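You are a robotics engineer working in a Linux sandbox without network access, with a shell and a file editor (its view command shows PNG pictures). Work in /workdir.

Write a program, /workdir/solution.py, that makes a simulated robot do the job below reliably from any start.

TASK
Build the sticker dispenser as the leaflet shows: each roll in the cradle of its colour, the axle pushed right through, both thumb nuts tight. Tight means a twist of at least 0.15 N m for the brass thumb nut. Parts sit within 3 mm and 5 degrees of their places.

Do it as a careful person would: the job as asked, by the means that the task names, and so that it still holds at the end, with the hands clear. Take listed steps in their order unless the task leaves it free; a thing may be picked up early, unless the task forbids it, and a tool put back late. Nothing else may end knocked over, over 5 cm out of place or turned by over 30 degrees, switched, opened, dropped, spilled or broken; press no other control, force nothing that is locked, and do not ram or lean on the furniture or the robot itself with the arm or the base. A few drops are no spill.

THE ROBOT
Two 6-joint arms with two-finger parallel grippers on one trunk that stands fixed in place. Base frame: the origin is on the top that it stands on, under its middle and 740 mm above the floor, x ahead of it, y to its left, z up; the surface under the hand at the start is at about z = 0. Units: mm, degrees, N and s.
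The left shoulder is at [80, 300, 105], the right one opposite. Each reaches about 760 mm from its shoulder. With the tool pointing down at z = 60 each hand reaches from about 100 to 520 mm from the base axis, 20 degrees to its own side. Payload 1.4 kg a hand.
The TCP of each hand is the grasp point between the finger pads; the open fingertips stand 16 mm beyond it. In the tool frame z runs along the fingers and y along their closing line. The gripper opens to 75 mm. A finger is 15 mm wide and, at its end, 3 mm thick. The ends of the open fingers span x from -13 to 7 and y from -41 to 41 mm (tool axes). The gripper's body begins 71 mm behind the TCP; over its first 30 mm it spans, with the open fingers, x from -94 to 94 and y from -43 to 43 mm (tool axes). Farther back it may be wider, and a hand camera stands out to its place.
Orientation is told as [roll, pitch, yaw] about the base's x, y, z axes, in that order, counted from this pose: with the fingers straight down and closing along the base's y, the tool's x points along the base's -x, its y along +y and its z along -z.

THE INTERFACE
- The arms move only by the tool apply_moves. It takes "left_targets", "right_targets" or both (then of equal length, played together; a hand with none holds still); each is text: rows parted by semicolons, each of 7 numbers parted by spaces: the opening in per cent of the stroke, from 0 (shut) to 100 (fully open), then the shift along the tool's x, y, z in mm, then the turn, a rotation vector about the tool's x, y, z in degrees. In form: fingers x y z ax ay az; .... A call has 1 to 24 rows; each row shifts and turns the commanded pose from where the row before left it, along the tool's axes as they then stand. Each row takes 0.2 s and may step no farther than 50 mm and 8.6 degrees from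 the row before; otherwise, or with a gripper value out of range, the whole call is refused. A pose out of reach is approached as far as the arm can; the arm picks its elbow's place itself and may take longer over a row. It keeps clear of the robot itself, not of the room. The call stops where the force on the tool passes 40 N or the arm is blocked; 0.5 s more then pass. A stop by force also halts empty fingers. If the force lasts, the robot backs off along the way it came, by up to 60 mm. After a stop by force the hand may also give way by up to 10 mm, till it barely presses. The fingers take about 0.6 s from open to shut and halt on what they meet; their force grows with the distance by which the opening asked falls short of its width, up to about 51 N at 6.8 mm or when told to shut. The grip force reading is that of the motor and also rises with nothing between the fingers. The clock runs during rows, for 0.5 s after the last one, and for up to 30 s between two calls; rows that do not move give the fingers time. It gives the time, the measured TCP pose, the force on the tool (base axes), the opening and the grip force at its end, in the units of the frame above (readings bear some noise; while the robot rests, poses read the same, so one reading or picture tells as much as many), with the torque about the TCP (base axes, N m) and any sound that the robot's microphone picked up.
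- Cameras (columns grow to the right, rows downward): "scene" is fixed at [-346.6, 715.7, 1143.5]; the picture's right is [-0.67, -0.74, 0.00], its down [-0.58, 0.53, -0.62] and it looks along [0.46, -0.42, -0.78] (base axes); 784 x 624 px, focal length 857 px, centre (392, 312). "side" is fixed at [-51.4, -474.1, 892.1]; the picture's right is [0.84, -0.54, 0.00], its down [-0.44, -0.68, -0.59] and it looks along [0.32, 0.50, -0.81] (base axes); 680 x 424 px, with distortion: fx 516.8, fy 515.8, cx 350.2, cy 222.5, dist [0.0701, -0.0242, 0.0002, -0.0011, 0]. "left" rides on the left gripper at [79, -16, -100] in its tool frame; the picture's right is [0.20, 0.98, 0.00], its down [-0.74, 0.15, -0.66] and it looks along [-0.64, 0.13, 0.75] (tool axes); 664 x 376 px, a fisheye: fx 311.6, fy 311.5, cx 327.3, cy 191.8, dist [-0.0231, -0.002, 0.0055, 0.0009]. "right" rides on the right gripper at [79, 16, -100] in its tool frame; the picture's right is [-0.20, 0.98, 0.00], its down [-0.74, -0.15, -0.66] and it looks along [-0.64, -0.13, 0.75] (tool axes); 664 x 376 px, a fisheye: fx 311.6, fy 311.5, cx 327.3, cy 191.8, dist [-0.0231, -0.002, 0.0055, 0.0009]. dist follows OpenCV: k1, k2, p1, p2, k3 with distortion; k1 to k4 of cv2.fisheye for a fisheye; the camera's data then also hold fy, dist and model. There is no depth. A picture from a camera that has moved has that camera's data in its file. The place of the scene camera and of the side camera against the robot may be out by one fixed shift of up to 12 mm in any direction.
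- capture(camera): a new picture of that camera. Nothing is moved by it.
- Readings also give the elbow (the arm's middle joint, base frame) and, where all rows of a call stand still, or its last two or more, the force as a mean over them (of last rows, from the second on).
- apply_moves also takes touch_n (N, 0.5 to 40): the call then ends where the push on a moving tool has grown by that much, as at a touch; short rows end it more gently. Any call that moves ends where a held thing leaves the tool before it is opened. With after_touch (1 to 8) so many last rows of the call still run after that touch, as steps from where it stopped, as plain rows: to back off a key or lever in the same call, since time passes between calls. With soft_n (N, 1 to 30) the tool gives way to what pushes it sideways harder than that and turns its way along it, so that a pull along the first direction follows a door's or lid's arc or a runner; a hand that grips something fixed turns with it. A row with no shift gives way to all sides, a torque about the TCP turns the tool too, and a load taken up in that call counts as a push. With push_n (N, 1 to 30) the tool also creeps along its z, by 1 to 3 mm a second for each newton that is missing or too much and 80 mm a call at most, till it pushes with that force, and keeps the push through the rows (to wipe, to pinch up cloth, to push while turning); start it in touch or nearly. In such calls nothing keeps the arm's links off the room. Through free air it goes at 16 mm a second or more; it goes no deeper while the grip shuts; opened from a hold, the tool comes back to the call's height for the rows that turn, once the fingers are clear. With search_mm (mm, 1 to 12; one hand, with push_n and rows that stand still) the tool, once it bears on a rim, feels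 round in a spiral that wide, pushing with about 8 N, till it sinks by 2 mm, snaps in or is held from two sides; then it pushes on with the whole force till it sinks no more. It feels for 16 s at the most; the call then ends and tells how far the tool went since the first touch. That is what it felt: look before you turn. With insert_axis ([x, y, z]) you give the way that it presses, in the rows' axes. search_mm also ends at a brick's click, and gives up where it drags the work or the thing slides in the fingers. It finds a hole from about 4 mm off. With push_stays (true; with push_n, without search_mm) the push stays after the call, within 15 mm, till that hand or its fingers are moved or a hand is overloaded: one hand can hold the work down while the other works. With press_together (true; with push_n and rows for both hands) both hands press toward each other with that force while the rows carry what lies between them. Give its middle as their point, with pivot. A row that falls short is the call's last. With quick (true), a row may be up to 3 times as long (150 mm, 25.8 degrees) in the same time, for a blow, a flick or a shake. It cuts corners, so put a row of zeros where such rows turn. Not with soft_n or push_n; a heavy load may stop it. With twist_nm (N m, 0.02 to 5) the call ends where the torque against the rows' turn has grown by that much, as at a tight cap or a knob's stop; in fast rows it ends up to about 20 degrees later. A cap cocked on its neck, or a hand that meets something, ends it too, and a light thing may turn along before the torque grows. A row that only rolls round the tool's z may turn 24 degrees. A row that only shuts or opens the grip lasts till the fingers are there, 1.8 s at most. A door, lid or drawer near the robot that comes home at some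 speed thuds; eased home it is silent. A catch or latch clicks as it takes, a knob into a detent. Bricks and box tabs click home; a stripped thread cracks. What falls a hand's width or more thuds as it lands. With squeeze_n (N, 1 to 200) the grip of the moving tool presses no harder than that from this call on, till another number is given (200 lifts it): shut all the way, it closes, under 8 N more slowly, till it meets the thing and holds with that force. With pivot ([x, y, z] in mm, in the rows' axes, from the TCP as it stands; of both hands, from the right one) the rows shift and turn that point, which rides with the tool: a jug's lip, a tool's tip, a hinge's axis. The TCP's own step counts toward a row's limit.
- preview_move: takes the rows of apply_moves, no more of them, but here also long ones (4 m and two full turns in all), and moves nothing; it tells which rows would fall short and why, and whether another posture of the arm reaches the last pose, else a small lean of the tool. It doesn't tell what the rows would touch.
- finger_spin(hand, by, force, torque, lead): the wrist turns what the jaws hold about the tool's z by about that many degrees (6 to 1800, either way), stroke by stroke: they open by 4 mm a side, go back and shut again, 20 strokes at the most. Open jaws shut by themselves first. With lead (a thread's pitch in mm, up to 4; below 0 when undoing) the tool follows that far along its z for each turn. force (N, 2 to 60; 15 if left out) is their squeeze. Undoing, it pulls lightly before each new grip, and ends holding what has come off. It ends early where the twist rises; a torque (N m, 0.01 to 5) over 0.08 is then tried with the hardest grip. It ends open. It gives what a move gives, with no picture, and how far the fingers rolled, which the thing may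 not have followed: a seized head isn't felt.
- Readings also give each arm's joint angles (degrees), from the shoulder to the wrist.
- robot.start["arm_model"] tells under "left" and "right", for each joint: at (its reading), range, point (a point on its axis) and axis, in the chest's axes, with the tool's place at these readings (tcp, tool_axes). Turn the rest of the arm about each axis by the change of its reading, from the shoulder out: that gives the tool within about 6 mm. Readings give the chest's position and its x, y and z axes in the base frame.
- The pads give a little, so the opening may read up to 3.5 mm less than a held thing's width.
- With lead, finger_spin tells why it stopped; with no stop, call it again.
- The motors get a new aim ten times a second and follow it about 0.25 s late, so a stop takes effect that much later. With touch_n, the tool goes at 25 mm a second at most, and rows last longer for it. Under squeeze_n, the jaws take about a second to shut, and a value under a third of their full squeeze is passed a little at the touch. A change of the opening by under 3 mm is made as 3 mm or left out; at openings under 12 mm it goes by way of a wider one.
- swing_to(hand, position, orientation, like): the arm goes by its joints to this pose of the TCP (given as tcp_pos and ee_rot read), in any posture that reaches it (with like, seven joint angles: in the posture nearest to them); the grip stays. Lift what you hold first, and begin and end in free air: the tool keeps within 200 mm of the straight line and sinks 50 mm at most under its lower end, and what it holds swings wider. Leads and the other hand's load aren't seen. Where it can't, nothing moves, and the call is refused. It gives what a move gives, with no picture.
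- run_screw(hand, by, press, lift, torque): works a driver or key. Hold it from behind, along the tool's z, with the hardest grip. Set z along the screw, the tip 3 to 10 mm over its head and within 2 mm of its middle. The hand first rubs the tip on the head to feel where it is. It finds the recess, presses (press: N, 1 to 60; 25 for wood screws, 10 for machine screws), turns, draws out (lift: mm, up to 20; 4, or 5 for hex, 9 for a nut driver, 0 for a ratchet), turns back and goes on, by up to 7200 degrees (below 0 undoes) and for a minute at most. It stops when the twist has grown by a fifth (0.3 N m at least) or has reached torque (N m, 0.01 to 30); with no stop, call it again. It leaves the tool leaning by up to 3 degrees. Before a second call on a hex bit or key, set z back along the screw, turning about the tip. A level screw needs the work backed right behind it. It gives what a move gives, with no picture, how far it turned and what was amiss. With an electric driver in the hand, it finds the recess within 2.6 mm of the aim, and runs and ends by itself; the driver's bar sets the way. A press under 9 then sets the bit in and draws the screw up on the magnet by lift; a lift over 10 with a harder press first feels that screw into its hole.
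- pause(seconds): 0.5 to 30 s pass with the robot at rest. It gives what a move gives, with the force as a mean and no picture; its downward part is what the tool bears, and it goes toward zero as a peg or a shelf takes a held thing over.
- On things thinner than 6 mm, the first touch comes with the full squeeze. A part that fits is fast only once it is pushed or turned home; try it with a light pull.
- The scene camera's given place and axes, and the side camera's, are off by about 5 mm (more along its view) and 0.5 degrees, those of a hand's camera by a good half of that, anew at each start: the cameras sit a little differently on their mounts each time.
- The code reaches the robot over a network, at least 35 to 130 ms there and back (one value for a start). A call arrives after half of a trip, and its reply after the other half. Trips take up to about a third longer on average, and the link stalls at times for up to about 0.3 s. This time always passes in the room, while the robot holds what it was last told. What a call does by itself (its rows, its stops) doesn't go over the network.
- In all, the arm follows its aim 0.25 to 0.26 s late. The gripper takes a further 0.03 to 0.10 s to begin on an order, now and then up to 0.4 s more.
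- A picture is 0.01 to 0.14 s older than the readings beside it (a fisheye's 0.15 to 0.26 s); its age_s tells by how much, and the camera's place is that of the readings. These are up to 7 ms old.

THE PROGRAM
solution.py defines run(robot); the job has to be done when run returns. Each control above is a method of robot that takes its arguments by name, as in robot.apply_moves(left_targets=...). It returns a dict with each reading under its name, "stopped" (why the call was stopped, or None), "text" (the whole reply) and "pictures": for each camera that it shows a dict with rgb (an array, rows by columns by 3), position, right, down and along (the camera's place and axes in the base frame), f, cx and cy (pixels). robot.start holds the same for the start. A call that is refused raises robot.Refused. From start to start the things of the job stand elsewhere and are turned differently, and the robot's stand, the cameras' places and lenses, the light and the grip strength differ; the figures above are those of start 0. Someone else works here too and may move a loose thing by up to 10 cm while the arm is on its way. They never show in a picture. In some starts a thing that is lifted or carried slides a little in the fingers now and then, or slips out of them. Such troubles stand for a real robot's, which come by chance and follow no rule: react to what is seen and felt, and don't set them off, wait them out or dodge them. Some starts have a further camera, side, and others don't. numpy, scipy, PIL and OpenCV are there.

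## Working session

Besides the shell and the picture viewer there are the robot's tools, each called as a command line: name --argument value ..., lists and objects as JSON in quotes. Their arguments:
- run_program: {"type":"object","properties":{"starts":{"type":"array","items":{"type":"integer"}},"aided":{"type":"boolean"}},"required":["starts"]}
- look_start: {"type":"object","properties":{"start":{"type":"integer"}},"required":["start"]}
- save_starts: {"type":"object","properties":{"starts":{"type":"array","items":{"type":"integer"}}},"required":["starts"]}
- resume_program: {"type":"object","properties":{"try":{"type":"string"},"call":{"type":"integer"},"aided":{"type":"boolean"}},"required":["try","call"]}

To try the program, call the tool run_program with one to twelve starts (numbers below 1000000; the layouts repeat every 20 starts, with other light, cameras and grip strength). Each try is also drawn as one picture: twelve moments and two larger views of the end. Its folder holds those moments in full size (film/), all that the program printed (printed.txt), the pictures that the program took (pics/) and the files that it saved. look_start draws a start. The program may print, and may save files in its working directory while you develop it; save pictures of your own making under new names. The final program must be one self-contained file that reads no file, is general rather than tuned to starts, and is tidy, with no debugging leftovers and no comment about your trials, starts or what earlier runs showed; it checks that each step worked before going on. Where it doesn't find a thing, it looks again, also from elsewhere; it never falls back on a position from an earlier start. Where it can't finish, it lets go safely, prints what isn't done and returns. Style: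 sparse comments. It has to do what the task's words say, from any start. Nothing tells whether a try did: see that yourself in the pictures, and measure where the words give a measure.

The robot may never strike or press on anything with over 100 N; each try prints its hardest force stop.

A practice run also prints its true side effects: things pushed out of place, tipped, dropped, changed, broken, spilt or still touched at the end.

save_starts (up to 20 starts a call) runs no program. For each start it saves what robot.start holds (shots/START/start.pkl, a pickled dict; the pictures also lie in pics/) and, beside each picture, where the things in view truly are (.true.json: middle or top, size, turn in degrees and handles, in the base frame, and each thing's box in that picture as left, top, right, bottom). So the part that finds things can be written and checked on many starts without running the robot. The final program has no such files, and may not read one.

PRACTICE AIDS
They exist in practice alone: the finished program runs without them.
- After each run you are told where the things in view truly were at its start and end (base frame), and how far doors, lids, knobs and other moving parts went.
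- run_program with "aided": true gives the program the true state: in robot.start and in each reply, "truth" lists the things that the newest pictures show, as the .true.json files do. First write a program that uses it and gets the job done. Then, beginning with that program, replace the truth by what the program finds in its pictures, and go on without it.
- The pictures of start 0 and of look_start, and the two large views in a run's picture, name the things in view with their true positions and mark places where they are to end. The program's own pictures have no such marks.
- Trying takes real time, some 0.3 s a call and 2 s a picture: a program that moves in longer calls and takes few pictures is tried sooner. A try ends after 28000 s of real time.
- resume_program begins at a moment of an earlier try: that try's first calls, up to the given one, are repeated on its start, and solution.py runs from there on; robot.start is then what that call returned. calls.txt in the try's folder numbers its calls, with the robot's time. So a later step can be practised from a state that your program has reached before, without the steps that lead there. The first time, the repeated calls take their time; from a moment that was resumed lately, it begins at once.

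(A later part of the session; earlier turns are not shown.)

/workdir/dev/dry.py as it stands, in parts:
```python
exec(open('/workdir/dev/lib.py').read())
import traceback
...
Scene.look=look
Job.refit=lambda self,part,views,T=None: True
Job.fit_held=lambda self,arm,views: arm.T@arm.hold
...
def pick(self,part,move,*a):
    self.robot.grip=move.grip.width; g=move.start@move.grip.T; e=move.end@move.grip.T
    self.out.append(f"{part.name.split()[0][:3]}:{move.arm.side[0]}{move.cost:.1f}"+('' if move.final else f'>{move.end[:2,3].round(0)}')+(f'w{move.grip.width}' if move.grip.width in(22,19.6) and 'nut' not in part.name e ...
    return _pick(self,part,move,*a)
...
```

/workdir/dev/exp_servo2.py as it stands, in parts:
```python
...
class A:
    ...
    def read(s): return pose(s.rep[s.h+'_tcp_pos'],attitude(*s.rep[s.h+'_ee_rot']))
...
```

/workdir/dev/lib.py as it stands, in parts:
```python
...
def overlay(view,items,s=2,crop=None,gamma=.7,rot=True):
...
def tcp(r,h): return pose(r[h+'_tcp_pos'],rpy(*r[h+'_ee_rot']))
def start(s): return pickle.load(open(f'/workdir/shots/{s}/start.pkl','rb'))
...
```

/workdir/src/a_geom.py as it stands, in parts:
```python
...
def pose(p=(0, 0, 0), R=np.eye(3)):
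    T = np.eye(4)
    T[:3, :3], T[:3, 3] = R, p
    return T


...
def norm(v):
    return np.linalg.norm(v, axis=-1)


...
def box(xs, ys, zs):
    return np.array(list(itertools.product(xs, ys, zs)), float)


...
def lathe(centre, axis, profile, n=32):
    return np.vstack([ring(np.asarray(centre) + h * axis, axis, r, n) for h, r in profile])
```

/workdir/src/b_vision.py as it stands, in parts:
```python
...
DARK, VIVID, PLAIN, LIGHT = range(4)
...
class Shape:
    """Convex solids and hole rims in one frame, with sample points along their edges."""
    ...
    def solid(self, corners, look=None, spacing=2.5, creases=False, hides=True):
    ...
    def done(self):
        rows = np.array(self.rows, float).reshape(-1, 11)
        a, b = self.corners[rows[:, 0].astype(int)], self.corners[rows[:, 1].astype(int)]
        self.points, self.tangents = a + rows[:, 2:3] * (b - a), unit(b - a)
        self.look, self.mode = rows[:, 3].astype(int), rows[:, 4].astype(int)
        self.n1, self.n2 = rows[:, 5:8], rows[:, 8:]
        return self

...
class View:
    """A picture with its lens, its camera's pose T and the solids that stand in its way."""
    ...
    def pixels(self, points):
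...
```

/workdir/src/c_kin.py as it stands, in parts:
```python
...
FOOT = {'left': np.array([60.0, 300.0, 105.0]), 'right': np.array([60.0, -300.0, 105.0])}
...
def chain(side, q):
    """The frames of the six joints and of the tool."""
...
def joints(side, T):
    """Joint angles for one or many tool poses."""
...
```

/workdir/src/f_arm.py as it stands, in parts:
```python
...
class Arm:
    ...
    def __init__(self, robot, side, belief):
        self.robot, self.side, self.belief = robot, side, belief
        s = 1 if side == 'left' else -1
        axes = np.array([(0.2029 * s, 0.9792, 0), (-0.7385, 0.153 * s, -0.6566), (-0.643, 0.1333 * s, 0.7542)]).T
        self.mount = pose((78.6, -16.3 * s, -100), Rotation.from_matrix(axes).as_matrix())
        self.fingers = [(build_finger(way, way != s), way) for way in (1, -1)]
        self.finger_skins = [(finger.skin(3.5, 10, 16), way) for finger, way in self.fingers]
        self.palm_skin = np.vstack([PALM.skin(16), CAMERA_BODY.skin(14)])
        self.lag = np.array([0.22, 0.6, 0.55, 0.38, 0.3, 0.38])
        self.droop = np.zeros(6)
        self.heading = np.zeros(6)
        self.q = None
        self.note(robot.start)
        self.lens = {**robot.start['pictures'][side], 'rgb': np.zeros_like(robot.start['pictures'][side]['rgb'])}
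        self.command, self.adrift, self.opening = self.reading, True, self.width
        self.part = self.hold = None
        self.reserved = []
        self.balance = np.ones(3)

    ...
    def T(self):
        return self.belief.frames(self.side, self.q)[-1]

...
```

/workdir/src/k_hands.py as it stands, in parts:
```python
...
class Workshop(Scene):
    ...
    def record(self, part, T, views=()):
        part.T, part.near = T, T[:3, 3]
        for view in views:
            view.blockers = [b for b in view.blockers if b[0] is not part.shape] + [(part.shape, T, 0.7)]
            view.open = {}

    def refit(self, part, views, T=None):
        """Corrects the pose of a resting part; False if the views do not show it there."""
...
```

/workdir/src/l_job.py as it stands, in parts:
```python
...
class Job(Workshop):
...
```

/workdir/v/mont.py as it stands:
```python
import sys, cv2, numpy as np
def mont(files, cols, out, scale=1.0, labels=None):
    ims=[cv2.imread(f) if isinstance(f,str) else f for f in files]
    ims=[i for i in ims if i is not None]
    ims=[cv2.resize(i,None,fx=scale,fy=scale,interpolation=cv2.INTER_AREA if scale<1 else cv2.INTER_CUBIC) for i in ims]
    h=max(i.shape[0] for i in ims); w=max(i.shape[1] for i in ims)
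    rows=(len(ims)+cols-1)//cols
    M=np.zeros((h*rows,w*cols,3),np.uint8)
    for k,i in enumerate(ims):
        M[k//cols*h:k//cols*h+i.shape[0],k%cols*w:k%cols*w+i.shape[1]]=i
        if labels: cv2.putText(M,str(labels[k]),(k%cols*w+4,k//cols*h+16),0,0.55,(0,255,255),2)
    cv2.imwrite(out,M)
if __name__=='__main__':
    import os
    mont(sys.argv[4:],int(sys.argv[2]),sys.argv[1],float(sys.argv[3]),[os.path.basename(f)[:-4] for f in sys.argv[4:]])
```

```bash
cd /workdir && python - <<'EOF'
p='dev/dry.py'; s=open(p).read()
s=s.replace("Job.refit=lambda self,part,views,T=None: True","""def refit(self,part,views,T=None):
    m=self.move
    if norm(part.T[:3,3]-m.end[:3,3])<14 and norm(part.T[:3,3]-m.start[:3,3])>0.01: self.record(part,m.end)
    return True
Job.refit=refit""")
s=s.replace("    self.robot.grip=move.grip.width;","    self.move=move; self.robot.grip=move.grip.width;")
open(p,'w').write(s)
EOF
export OMP_NUM_THREADS=1; (timeout 550 python dev/dry.py 0 1 2 3 4 5 6 7 8 9 > /tmp/a.txt 2>&1 & timeout 550 python dev/dry.py 10 11 12 13 14 15 16 17 18 19 > /tmp/b.txt 2>&1; wait); cat /tmp/a.txt /tmp/b.txt | cut -c1-260
```

```text
no hand can bring the thumb nut 2 to its place; trying again
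no hand can bring the thumb nut 2 to its place; trying again
no hand can bring the thumb nut 2 to its place; trying again
no hand can bring the thumb nut 2 to its place; trying again
no hand can bring the thumb nut 2 to its place; trying again
no hand can bring the thumb nut 2 to its place; trying again
no hand can bring the thumb nut 2 to its place; trying again
Trouble('the thumb nut 2 is not in its place')
0 pur:r2.9 yel:l1.1 gre:r1.5 blu:r1.0 red:r0.9 ora:r0.9 axl:l0.9 W axl:l7.0w19.6 pee:l1.1 W thu:l2.6 sim 283 cpu 9
1 pur:r2.8 yel:l1.1 gre:r1.4 blu:l0.9 red:r1.0 ora:r0.9 axl:l1.1 W axl:l7.1w19.6 pee:l1.1 W thu:r0.1>[-112.  -80.] thu:l1.4 thu:r1.4 sim 325 cpu 9
2 pur:r1.5 yel:l1.2 gre:r1.3 blu:r0.9 red:r1.2 ora:r0.7 axl:r1.0 NOWATCH axl:r8.4w19.6 pee:l1.1 W thu:r0.1>[-112.    0.] thu:l1.4 thu:r1.4 sim 316 cpu 9
3 pur:r2.9 yel:l0.7 gre:r1.4 blu:r1.6 red:r0.8 ora:r0.9 axl:l0.9 W axl:l7.0w19.6 pee:l1.1 W thu:r0.1>[-112. -160.] thu:l1.4 thu:r1.7>[-112.    0.] thu:r1.4 sim 342 cpu 11
4 pur:r0.9>[  0. -82.] pur:l0.6 yel:l0.8 gre:r2.9 blu:l1.1 red:r1.4 ora:r1.3 axl:l0.4 W axl:l6.8w19.6 pee:l1.1 W thu:r0.1>[-112. -160.] thu:l1.4 thu:l1.5 sim 341 cpu 9
no free way for the right arm; trying again
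Lost('still holding')
5 pur:l3.8 yel:l0.8 gre:r2.9 blu:l1.4 red:r1.9 ora:r1.3 axl:l0.4 W axl:l6.8w19.6 pee:l1.1 W thu:l1.6 thu:r1.5 sim 286 cpu 8
6 pur:r1.4 yel:r1.0 gre:r1.3 blu:r2.8 red:r0.9 ora:r0.6 axl:r0.8 W axl:r6.7w19.6 pee:l1.1 W thu:r0.1>[-112.    0.] thu:l1.4 thu:r1.4 sim 324 cpu 9
7 pur:r1.5 yel:l1.2 gre:r1.3 blu:r1.5 red:r0.9 ora:r0.7 axl:r1.0 NOWATCH axl:r8.4w19.6 pee:l1.1 W thu:r0.1>[-112.    0.] thu:l1.4 thu:r1.4 sim 311 cpu 8
8 pur:l2.5 yel:l0.8 gre:l2.5 blu:l2.7 red:r2.9 ora:l1.1 axl:l0.3 W axl:l6.3w19.6 pee:l1.1 W thu:l1.5 thu:l1.4 sim 293 cpu 7
9 pur:r1.7 yel:l1.4 gre:r1.3 blu:r2.8 red:r0.9 ora:r0.8 axl:r1.0 NOWATCH axl:r8.4w19.6 pee:l1.1 W thu:r0.1>[-112.    0.] thu:l1.4 thu:r1.4 sim 317 cpu 8
10 pur:r1.5 yel:l1.4 gre:r1.3 blu:r0.9 red:r1.8 ora:r0.8 axl:r1.0 NOWATCH axl:r8.4w19.6 pee:l1.1 W thu:r0.1>[-112.    0.] thu:l1.4 thu:r1.4 sim 307 cpu 8
11 pur:r2.1 yel:r1.4 gre:r1.3 blu:r0.9 red:r1.1 ora:r0.7 axl:r1.0 NOWATCH axl:r8.4w19.6 pee:l1.1 W thu:r0.1>[-112.    0.] thu:l1.4 thu:r1.4 sim 311 cpu 8
12 pur:l1.7 yel:l0.8 gre:r0.1>[ -15. -215.] gre:l0.8 blu:l0.8 red:r3.1 ora:l0.8 axl:l0.3 W axl:l6.3w19.6 pee:l1.1 W thu:l1.4 thu:r2.8 sim 312 cpu 7
13 pur:l3.7 yel:l0.7 gre:r3.7 blu:l0.7 red:r3.7 ora:r0.9 axl:l0.4 W axl:l6.5w19.6 pee:l1.1 W thu:l2.9 thu:r1.4 sim 299 cpu 8
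14 pur:r1.5 yel:l0.8 gre:r4.2>[ -15. -215.]w22 gre:r1.3 blu:r0.9 red:r1.9 ora:r0.8 axl:r1.0 NOWATCH axl:r8.4w19.6 pee:l1.1 W thu:r0.1>[-112.    0.] thu:l1.4 thu:r1.4 sim 328 cpu 8
no hand can bring the thumb nut 1 to its place; trying again
no hand can bring the thumb nut 1 to its place; trying again
no hand can bring the thumb nut 1 to its place; trying again
no hand can bring the thumb nut 1 to its place; trying again
no hand can bring the thumb nut 1 to its place; trying again
no hand can bring the thumb nut 1 to its place; trying again
no hand can bring the thumb nut 1 to its place; trying again
Trouble('the thumb nut 1 is not in its place')
15 pur:r1.5 yel:r1.1 gre:r0.8 blu:r0.9 red:r0.9 ora:r0.5 axl:r0.4 W axl:l8.6w19.6 pee:l1.1 W sim 237 cpu 8
16 pur:r0.9 yel:r0.9 gre:r0.9 blu:r0.6 red:r1.5 ora:r0.5 axl:r0.5 W axl:r6.3w19.6 pee:l1.6 W thu:r1.8 thu:r1.4 sim 297 cpu 7
17 pur:r1.5 yel:l1.1 gre:r1.3 blu:r2.8 red:r0.9 ora:r0.7 axl:r1.0 NOWATCH axl:r8.4w19.6 pee:l1.1 W thu:r0.1>[-112.    0.] thu:l1.4 thu:r1.4 sim 309 cpu 8
18 pur:r1.4 yel:r0.9 gre:r0.9 blu:r1.0 red:r0.6 ora:r0.5 axl:r0.8 W axl:r6.7w19.6 pee:l1.1 W thu:r0.1>[-112.    0.] thu:l1.4 thu:r1.4 sim 327 cpu 9
19 pur:r2.9 yel:l0.8 gre:r1.4 blu:r2.0 red:r1.0 ora:r0.9 axl:l1.1 W axl:l7.1w19.6 pee:l1.1 W thu:r0.1>[-112.  -80.] thu:l1.4 thu:r1.4 sim 314 cpu 8
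```

```bash
cd /workdir && cat > dev/t5.py <<'EOF'
exec(open('/workdir/dev/lib.py').read())
ims=[]
for s in (0,15,5):
    st=start(s)
    for cam in ('scene','side'):
        if cam in st['pictures']:
            v=View(st['pictures'][cam]); c=v.pixels(np.array([90,-260,50.])); k=v.focal[0]/norm(v.T[:3,3]-[90,-260,50])
            r=190*k
            im=overlay(v,[],1,(c[0]-r,c[1]-r,c[0]+r,c[1]+r),1); im=cv2.resize(im,(500,500),interpolation=cv2.INTER_CUBIC)
            cv2.putText(im,f'{s} {cam}',(5,20),0,.7,(0,0,255),2); ims.append(im)
mont(ims,3,'v/m.png',1)
EOF
python dev/t5.py
```

```text
(no output)
```

View /workdir/v/m.png

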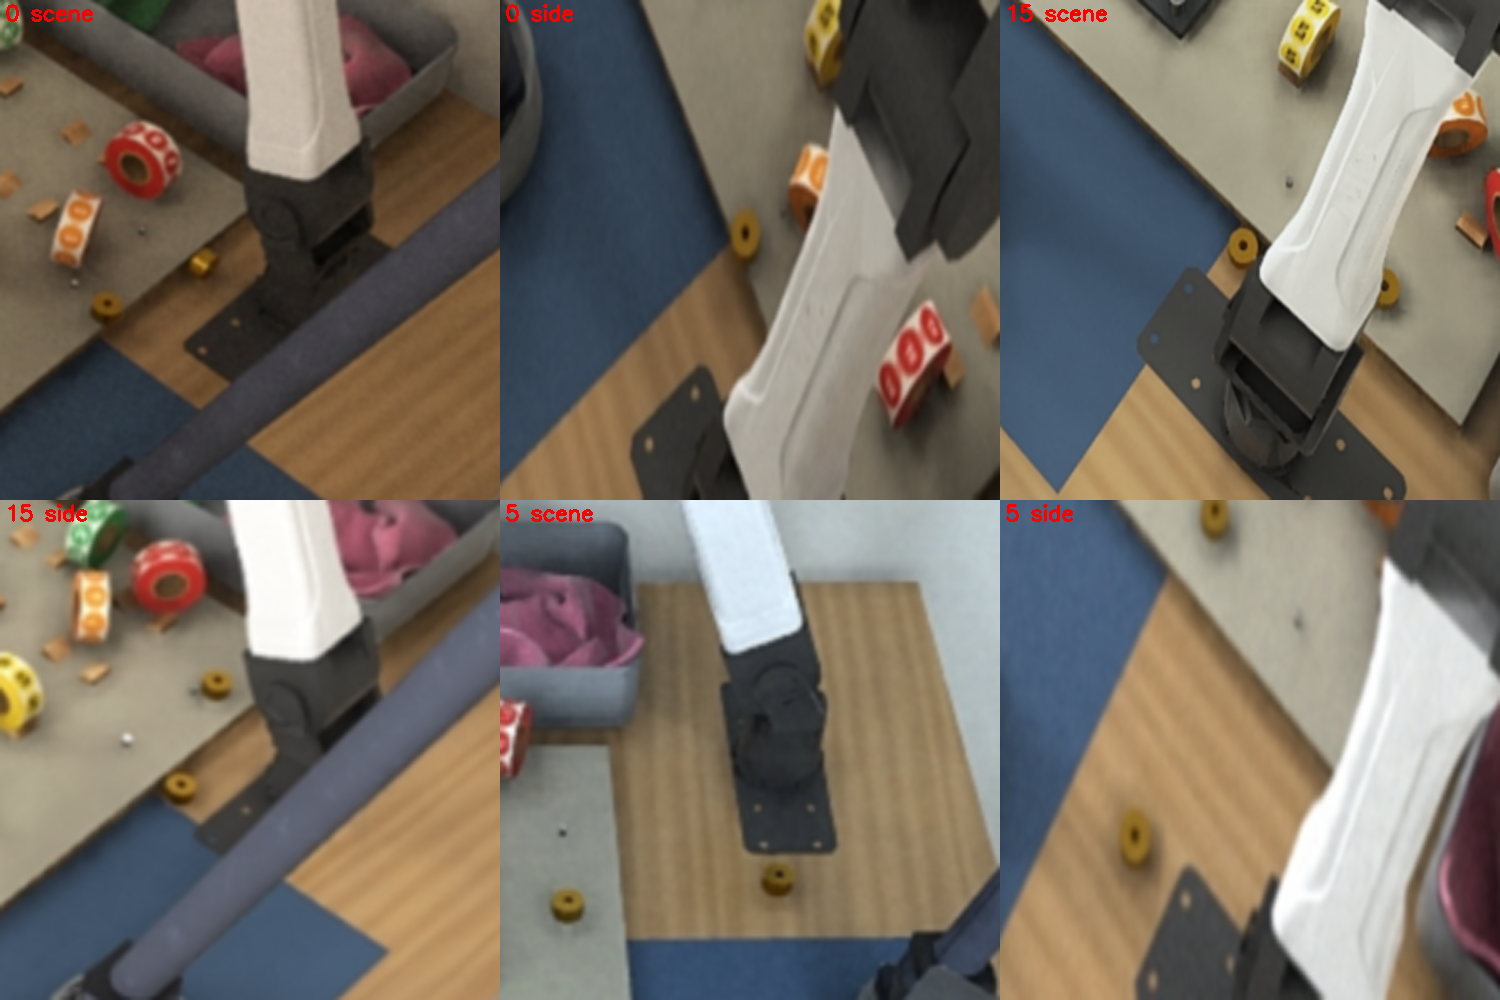

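```bash
cd /workdir && cat > dev/t5.py <<'EOF'
exec(open('/workdir/dev/lib.py').read())
ims=[]
def body(q,side):
    F=chain(side,q); S=[]
    S.append((Shape().solid(box((-36,36),(-100,100),(0,4)),PLAIN,4).done(),pose(FOOT[side]*(1,1,0))))
    S.append((Shape().solid(lathe((0,0,0),Z,[(0,36),(60,36)],24),DARK,3,True).done(),pose(FOOT[side]*(1,1,0))))
    S.append((Shape().solid(lathe((0,0,0),Y,[(-40,33),(40,33)],24),VIVID,3,True).done(),F[1]))
    S.append((Shape().solid(box((-25,25),(-33,33),(30,240)),LIGHT,4,True).done(),F[1]))
    S.append((Shape().solid(lathe((0,0,0),Z,[(0,60),(40,60)],24),PLAIN,4,True).solid(lathe((0,0,0),Z,[(40,20),(600,20)],24),PLAIN,4).done(),np.eye(4)))
    return S
for s,cam in ((0,'scene'),(15,'scene'),(15,'side'),(5,'scene'),(1,'scene'),(16,'scene')):
    st=start(s)
    v=View(st['pictures'][cam]); P=np.array([50,-190,80.]); c=v.pixels(P); k=v.focal[0]/norm(v.T[:3,3]-P)
    r=240*k
    im=overlay(v,body(joints('right',tcp(st,'right')),'right'),2,(c[0]-r,c[1]-r,c[0]+r,c[1]+r),.6); im=cv2.resize(im,(600,600),interpolation=cv2.INTER_CUBIC)
    cv2.putText(im,f'{s} {cam}',(5,20),0,.7,(0,0,255),2); ims.append(im)
mont(ims,3,'v/m.png',1)
EOF
python dev/t5.py
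```

```text
(no output)
```

View /workdir/v/m.png

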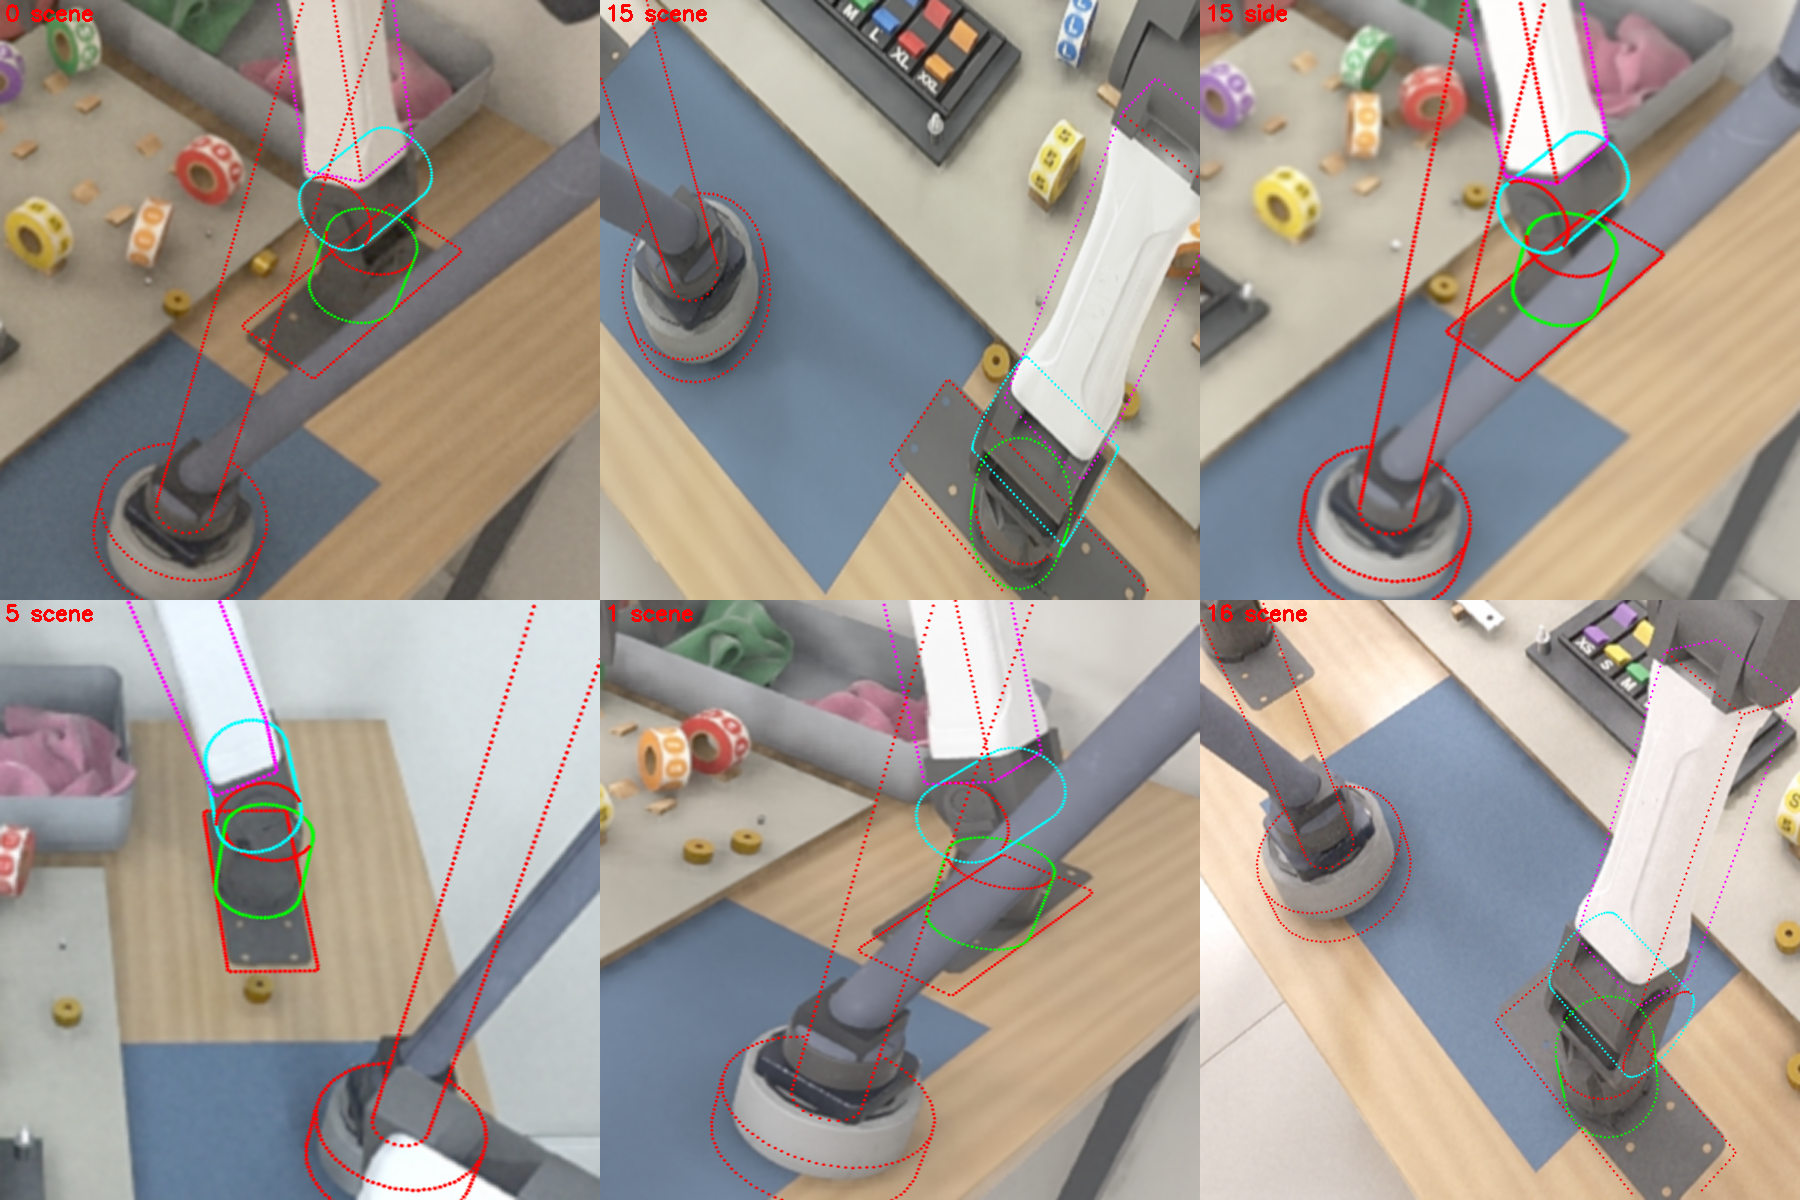

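```bash
cd /workdir && cat mk.sh && wc -l src/*.py && cat src/a_geom.py src/b_vision.py
```

```text
#!/bin/bash
# mk.sh final | mk.sh [SKIP tuple]
cd /workdir
if [ "$1" = final ]; then cat src/[a-y]_*.py > solution.py; else cat src/[a-z]_*.py > solution.py
  [ -n "$1" ] && sed -i "s/^SKIP = ()/SKIP = $1/" solution.py; fi
python -m pyflakes solution.py 2>/dev/null | head; python -c "import ast;ast.parse(open('solution.py').read())"; wc -l solution.py; date
   87 src/a_geom.py
  290 src/b_vision.py
   45 src/c_kin.py
  104 src/d_models.py
   82 src/e_belief.py
  158 src/f_arm.py
   87 src/g_parts.py
   76 src/h_find.py
  280 src/i_scene.py
   79 src/j_plan.py
  164 src/k_hands.py
  163 src/l_job.py
   92 src/z_dev.py
 1707 total
import copy
import itertools

import cv2
import numpy as np
from scipy.spatial import ConvexHull
from scipy.spatial.transform import Rotation

X, Y, Z = np.eye(3)


# ---------------------------------------------------------------- geometry

def turn(vector):
    return Rotation.from_rotvec(np.radians(vector)).as_matrix()


def turn_of(R):
    return np.degrees(Rotation.from_matrix(R).as_rotvec())


def pose(p=(0, 0, 0), R=np.eye(3)):
    T = np.eye(4)
    T[:3, :3], T[:3, 3] = R, p
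    return T


def inv(T):
    return pose(-T[:3, :3].T @ T[:3, 3], T[:3, :3].T)


def act(T, points):
    return np.asarray(points, float) @ T[:3, :3].T + T[:3, 3]


def shifted(T, by):
    return pose(by) @ T


def nudge(step):
    return pose(step[:3], turn(step[3:]))


def gap(A, B):
    """Shift and turn that lead from pose A to pose B, in the outer frame."""
    return np.r_[B[:3, 3] - A[:3, 3], turn_of(B[:3, :3] @ A[:3, :3].T)]


def moved(T, step):
    return pose(T[:3, 3] + step[:3], turn(step[3:]) @ T[:3, :3])


def norm(v):
    return np.linalg.norm(v, axis=-1)


def unit(v):
    return v / (norm(v)[..., None] + 1e-12)


def angle(a, b):
    return np.degrees(np.arccos(np.clip(unit(np.asarray(a)) @ unit(np.asarray(b)), -1, 1)))


def poses_of(points, rotations):
    points, rotations = np.asarray(points, float), np.asarray(rotations, float)
    T = np.tile(np.eye(4), np.broadcast_shapes(points.shape[:-1], rotations.shape[:-2]) + (1, 1))
    T[..., :3, :3], T[..., :3, 3] = rotations, points
    return T


def box(xs, ys, zs):
    return np.array(list(itertools.product(xs, ys, zs)), float)


def prism(outline_xz, ys):
    return np.array([(x, y, z) for y in ys for x, z in outline_xz], float)


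def ring(centre, axis, radius, n=32):
    a = np.arange(n) * 2 * np.pi / n
    u = unit(np.cross(axis, Z if abs(axis[2]) < 0.9 else X))
    return np.asarray(centre) + radius * (np.outer(np.cos(a), u) + np.outer(np.sin(a), np.cross(axis, u)))


def lathe(centre, axis, profile, n=32):
    return np.vstack([ring(np.asarray(centre) + h * axis, axis, r, n) for h, r in profile])


# ---------------------------------------------------------------- seeing

DARK, VIVID, PLAIN, LIGHT = range(4)
TINTS = {'purple': (277, 16, 0.28), 'yellow': (47, 6, 0.55), 'green': (126, 18, 0.3), 'blue': (219, 10, 0.45),
         'red': (2, 7, 0.55), 'orange': (25, 5.5, 0.62), 'brass': (41, 6, 0.66)}


class Shape:
    """Convex solids and hole rims in one frame, with sample points along their edges."""

    def __init__(self):
        self.solids = []
        self.faces = []
        self.corners = np.zeros((0, 3))
        self.rows = []
        self.painted = np.zeros((0, 6))

    def solid(self, corners, look=None, spacing=2.5, creases=False, hides=True):
        hull = ConvexHull(corners)
        normals = hull.equations[:, :3]
        if hides:
            planes = hull.equations[np.unique(hull.equations.round(4), axis=0, return_index=True)[1]]
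            middle = (corners.min(0) + corners.max(0)) / 2
            self.solids.append((planes, middle, norm(corners - middle).max()))
            self.faces.append(corners[hull.simplices])
        for face, others in enumerate(hull.neighbors if look is not None else ()):
            for k, other in enumerate(others):
                bend = normals[face] @ normals[other]
                if other > face and bend < 0.9995:
                    i, j = np.delete(hull.simplices[face], k)
                    self._edge(corners, i, j, normals[face], normals[other], look, spacing, creases and bend < 0.8)
        self.corners = np.vstack([self.corners, corners])
        return self

    def rim(self, corners, facing, look):
        for i in range(len(corners)):
            inward = 0.02 * unit(corners.mean(0) - corners[i])
            self._edge(corners, i, (i + 1) % len(corners), facing + inward, inward - facing, look, 99, None)
        self.corners = np.vstack([self.corners, corners])
        return self

    def paint(self, points, normals):
        self.painted = np.vstack([self.painted, np.hstack([points, unit(normals + 0 * points)])])
        return self

    def _edge(self, corners, i, j, n1, n2, look, spacing, crease):
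        count = max(1, round(norm(corners[i] - corners[j]) / spacing))
        first = len(self.corners)
        for t in (np.arange(count) + 0.5) / count:
            self.rows.append((first + i, first + j, t, look, 2 if crease is None else crease, *n1, *n2))

    def done(self):
        rows = np.array(self.rows, float).reshape(-1, 11)
        a, b = self.corners[rows[:, 0].astype(int)], self.corners[rows[:, 1].astype(int)]
        self.points, self.tangents = a + rows[:, 2:3] * (b - a), unit(b - a)
        self.look, self.mode = rows[:, 3].astype(int), rows[:, 4].astype(int)
        self.n1, self.n2 = rows[:, 5:8], rows[:, 8:]
        return self

    def skin(self, *spacings):
        """Points spread over the solids' surfaces."""
        found = []
        for faces, spacing in zip(self.faces, itertools.cycle(spacings)):
            points = [faces.reshape(-1, 3)]
            for a, b, c in faces:
                n = int(max(norm(a - b), norm(b - c), norm(c - a)) / spacing * 1.5) + 1
                u, v = np.nonzero(np.add.outer(np.arange(n + 1), np.arange(n + 1)) <= n)
                points.append(a + np.outer(u / n, b - a) + np.outer(v / n, c - a))
            points = np.vstack(points)
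            found.append(points[np.unique(np.floor(points / spacing), axis=0, return_index=True)[1]])
        return np.vstack(found)

    def hides(self, eye, points, margin=0.0):
        """Which points cannot be seen from the eye, with every solid grown by the margin."""
        rays = points - eye
        lengths = norm(rays)
        hidden = np.zeros(len(points), bool)
        for planes, middle, radius in self.solids if len(points) else ():
            along = np.clip(rays @ (middle - eye) / lengths ** 2, 0, 1)
            near = np.flatnonzero(~hidden & (norm(eye + along[:, None] * rays - middle) < radius + 2 * abs(margin)))
            if len(near):
                slope = rays[near] @ planes[:, :3].T + 1e-9
                t = -(planes[:, :3] @ eye + planes[:, 3] - margin) / slope
                enter = np.where(slope < 0, t, 0).max(1)
                hidden[near] = enter < np.minimum(np.where(slope > 0, t, 1).min(1), 1)
        return hidden


class View:
    """A picture with its lens, its camera's pose T and the solids that stand in its way."""

    def __init__(self, picture):
        self.lens = {k: v for k, v in picture.items() if k != 'rgb'}
        axes = np.array([picture['right'], picture['down'], picture['along']], float).T
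        self.T = pose(picture['position'], Rotation.from_matrix(axes).as_matrix())
        self.rgb = cv2.GaussianBlur(picture['rgb'].astype(np.float32), (0, 0), 0.7)
        self.focal = np.array([picture['f'], picture.get('fy', picture['f'])])
        self.middle = np.array([picture['cx'], picture['cy']]) - 0.5
        self.fisheye = picture.get('model') == 'fisheye'
        self.blockers = []
        self.balance = np.ones(3)
        self.tints, self.gradients, self.open = {}, {}, {}

    def slopes(self, blur):
        """The gradients of brightness and of vividness."""
        if blur not in self.gradients:
            soft = cv2.GaussianBlur(self.rgb, (0, 0), blur)
            soft = np.dstack([soft.mean(2), np.ptp(soft, axis=2)])
            self.gradients[blur] = np.dstack([*np.gradient(soft, axis=(1, 0))]).astype(np.float32) * 2.5 * blur
        return self.gradients[blur]

    def tint(self, colour):
        """How much each pixel looks like the colour, from 0 to 1."""
        if colour not in self.tints:
            hue, sat, value = cv2.split(cv2.cvtColor((self.rgb * self.balance).astype(np.float32), cv2.COLOR_RGB2HSV))
            middle, spread, least = TINTS[colour]
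            off = abs((hue - middle + 180) % 360 - 180)
            self.tints[colour] = (np.clip(2 - off / spread, 0, 1) * np.clip((sat - least) / 0.12, 0, 1)
                                  * np.clip((value - 15) / 15, 0, 1)).astype(np.float32)
        return self.tints[colour]

    def _bent(self, theta):
        return theta * np.polyval([*self.lens['dist'][::-1], 1], theta ** 2)

    def pixels(self, points):
        p = act(inv(self.T), points)
        if self.fisheye:
            r = np.hypot(p[..., :1], p[..., 1:2]) + 1e-9
            xy = p[..., :2] / r * self._bent(np.minimum(np.arctan2(r, p[..., 2:]), 1.5))
        else:
            xy = np.clip(p[..., :2] / np.maximum(p[..., 2:], 1), -1.2, 1.2)
            if 'dist' in self.lens:
                r2 = (xy ** 2).sum(-1, keepdims=True)
                xy = xy * (1 + self.lens['dist'][0] * r2 + self.lens['dist'][1] * r2 ** 2)
        return xy * self.focal + self.middle

    def rays(self, pixels):
        xy = (np.asarray(pixels, float) - self.middle) / self.focal
        r = norm(xy)[..., None] + 1e-9
        theta = r if self.fisheye else np.arctan(r)
        for _ in range(4 if self.fisheye else 0):
            theta = theta + r - self._bent(theta)
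        return np.concatenate([xy / r * np.sin(theta), np.cos(theta)], -1) @ self.T[:3, :3].T

    def on_level(self, pixels, z):
        rays = self.rays(pixels)
        return self.T[:3, 3] + rays * (z - self.T[2, 3]) / np.minimum(rays[..., 2:], -1e-3)

    def inside(self, pixels, border=3):
        ok = ((pixels >= border) & (pixels <= np.array(self.rgb.shape[1::-1]) - 1 - border)).all(-1)
        return ok & (norm(pixels - self.middle) < 325 - border) if self.fisheye else ok

    def shows(self, points, skip=None):
        ok = self.inside(self.pixels(points))
        for shape, T, margin in self.blockers:
            if shape is not skip:
                back = inv(T)
                ok[ok] = ~shape.hides(act(back, self.T[:3, 3]), act(back, points[ok]), margin)
        return ok

    def colours(self, pixels, image=None):
        flat = pixels.reshape(-1, 2).astype(np.float32)
        padded = np.vstack([flat, np.zeros((-len(flat) % 512 or 512, 2), np.float32)]).reshape(-1, 512, 2)
        image = self.rgb if image is None else image
        found = cv2.remap(image, padded, None, cv2.INTER_LINEAR, borderMode=cv2.BORDER_REPLICATE)
        return found.reshape(padded.size // 2, -1)[:len(flat)].reshape(pixels.shape[:-1] + image.shape[2:])

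    def outline(self, shape, T):
        """Indices of the shape's edge points that should show, and their kind of contrast."""
        eye = act(inv(T), self.T[:3, 3])
        sight = unit(eye - shape.points)
        f1, f2 = (sight * shape.n1).sum(1), (sight * shape.n2).sum(1)
        contour = np.where(shape.mode == 2, f1 > 0.2, f1 * f2 < 0)
        index = np.flatnonzero(contour | ((shape.mode == 1) & (f1 > 0.1) & (f2 > 0.1)))
        index = index[self.shows(act(T, shape.points[index]), shape)]
        index = index[~shape.hides(eye, shape.points[index] + 0.3 * sight[index], -0.15)]
        return index, np.where(contour[index], shape.look[index], PLAIN)

    def edge_frames(self, shape, T, index):
        """Pixels of edge points and the picture's directions that point outward there."""
        points, tangents = act(T, shape.points[index]), shape.tangents[index] @ T[:3, :3].T
        across = unit(np.cross(tangents, points - self.T[:3, 3]))
        across *= np.sign((across * ((shape.n1 + shape.n2)[index] @ T[:3, :3].T)).sum(1) + 1e-9)[:, None]
        uv = self.pixels(points)
        normals = unit(self.pixels(points + 0.2 * tangents) - uv) @ [[0, 1], [-1, 0]]
        return uv, normals * np.sign(((self.pixels(points + 0.2 * across) - uv) * normals).sum(1) + 1e-12)[:, None]

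    def contrast(self, uv, normals, look, reach):
        """How much like the expected edge the picture is, at whole pixels across each edge point."""
        across = np.arange(-reach - 1, reach + 2)[None, :, None, None] * normals[:, None, None]
        along = np.array([-1.5, 0, 1.5])[None, None, :, None] * (normals @ [[0, 1], [-1, 0]])[:, None, None]
        rgb = self.colours(uv[:, None, None] + across + along).mean(2)
        rise = rgb[:, 2:] - rgb[:, :-2]
        vivid = np.ptp(rgb, axis=2)
        kinds = [rise.mean(2), vivid[:, :-2] - vivid[:, 2:], norm(rise) / 1.7, -rise.mean(2)]
        return np.maximum(np.choose(look[:, None], kinds), 0)

    def matches(self, shape, T, index, look, reach):
        """For each edge point the picture's nearest fitting edge: pixel, direction and weight."""
        uv, normals = self.edge_frames(shape, T, index)
        c = self.contrast(uv, normals, look, reach + 1)
        before, here, after = c[:, :-2], c[:, 1:-1], c[:, 2:]
        offsets = np.arange(-reach, reach + 1)
        merit = np.sqrt(here) * ((here >= before) & (here > after)) * np.exp(-(offsets / reach) ** 2)
        k = merit.argmax(1)
        before, here, after, merit = (a[np.arange(len(k)), k] for a in (before, here, after, merit))
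        offset = offsets[k] + (after - before) / (2 * np.maximum(2 * here - before - after, 1e-3))
        weight = (merit > 0) * np.clip((here - 3) / 15, 0, 1)
        return uv + np.clip(offset, -reach - 1, reach + 1)[:, None] * normals, normals, weight


class Fit:
    def __init__(self, T, share, count, spread):
        self.T, self.share, self.count, self.spread = T, share, count, spread


def align(views, shape, T, sigma, frame=None, reaches=(6, 4, 2, 2), start=None):
    """The pose near T at which the shape's edges lie on those of the views.

    sigma holds the expected errors (mm, degrees) along and about the axes of the frame.
    """
    frame = T if frame is None else frame
    local = inv(frame) @ T
    sigma = np.asarray(sigma, float)
    prior = np.linalg.inv(sigma) if sigma.ndim == 2 else np.diag(sigma ** -2)
    x = np.zeros(6) if start is None else gap(np.eye(4), inv(frame) @ start @ inv(local))
    for reach in reaches:
        now = frame @ nudge(x) @ local
        found = []
        for view in views:
            index, look = view.outline(shape, now)
            found.append((view, shape.points[index], *view.matches(shape, now, index, look, reach)))

        def misses(x):
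            now = frame @ nudge(x) @ local
            return np.concatenate([((v.pixels(act(now, p)) - uv) * n).sum(1) for v, p, uv, n, _ in found])

        weight = np.concatenate([f[4] for f in found])
        miss = misses(x)
        J = np.array([(misses(x + 0.01 * e) - miss) / 0.01 for e in np.eye(6)]).T
        for scale in (0.6, 0.4, 0.3, 0.3):
            w = weight / (1 + (miss / (scale * reach)) ** 2) ** 2 / 2
            H = J.T @ (J * w[:, None]) + prior
            step = -np.linalg.solve(H, J.T @ (w * miss) + prior @ x)
            x, miss = x + step, miss + J @ step
    hits = (weight * (abs(miss) < 1)).sum()
    return Fit(frame @ nudge(x) @ local, hits / max(len(miss), 1), hits, np.linalg.inv(H))


def placed(poses, points):
    return points @ poses[:, :3, :3].transpose(0, 2, 1) + poses[:, None, :3, 3]


def search(views, shape, poses, blur=1.5, most=250):
    """Rates poses that lie near the first one by the edges that the views show under them."""
    total, count = np.zeros(len(poses)), 0
    for view in views:
        index, look = view.outline(shape, poses[0])
        keep = np.linspace(0, len(index) - 1, min(most, len(index))).astype(int)
        index, look = index[keep], look[keep]
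        normals = view.edge_frames(shape, poses[0], index)[1]
        uv = view.pixels(placed(poses, shape.points[index]))
        g = view.colours(uv, view.slopes(blur))
        light, vivid = (g[..., :2] * normals[:, :1] + g[..., 2:] * normals[:, 1:]).transpose(2, 0, 1)
        c = np.maximum(np.choose(look[None], [light, -vivid, np.hypot(light, vivid) / 2, -light]), 0)
        total += (c / (c + 20) * view.inside(uv)).sum(1)
        count += len(index)
    return total / (count + 15)


def coloured(views, shape, poses, colour):
    """Rates poses that lie near the first one by how much of the painted surface shows the colour."""
    total, count = np.zeros(len(poses)), 0
    points, normals = shape.painted[:, :3], shape.painted[:, 3:]
    for view in views:
        facing = (unit(act(inv(poses[0]), view.T[:3, 3]) - points) * normals).sum(1)
        keep = np.flatnonzero(facing > 0.2)
        keep = keep[view.shows(act(poses[0], points[keep]), shape)]
        total += view.colours(view.pixels(placed(poses, points[keep])), view.tint(colour)) @ facing[keep]
        count += facing[keep].sum()
    return total / (count + 2)


def around(T, frame, spans, steps):
    """T and a grid of poses about it, along and about the axes of the frame."""
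    axes = [np.arange(-(s // d), s // d + 1) * d if s else [0] for s, d in zip(spans, steps)]
    grid = np.array([(0,) * 6, *itertools.product(*axes)], float)
    return frame @ poses_of(grid[:, :3], turn(grid[:, 3:])) @ inv(frame) @ T
```

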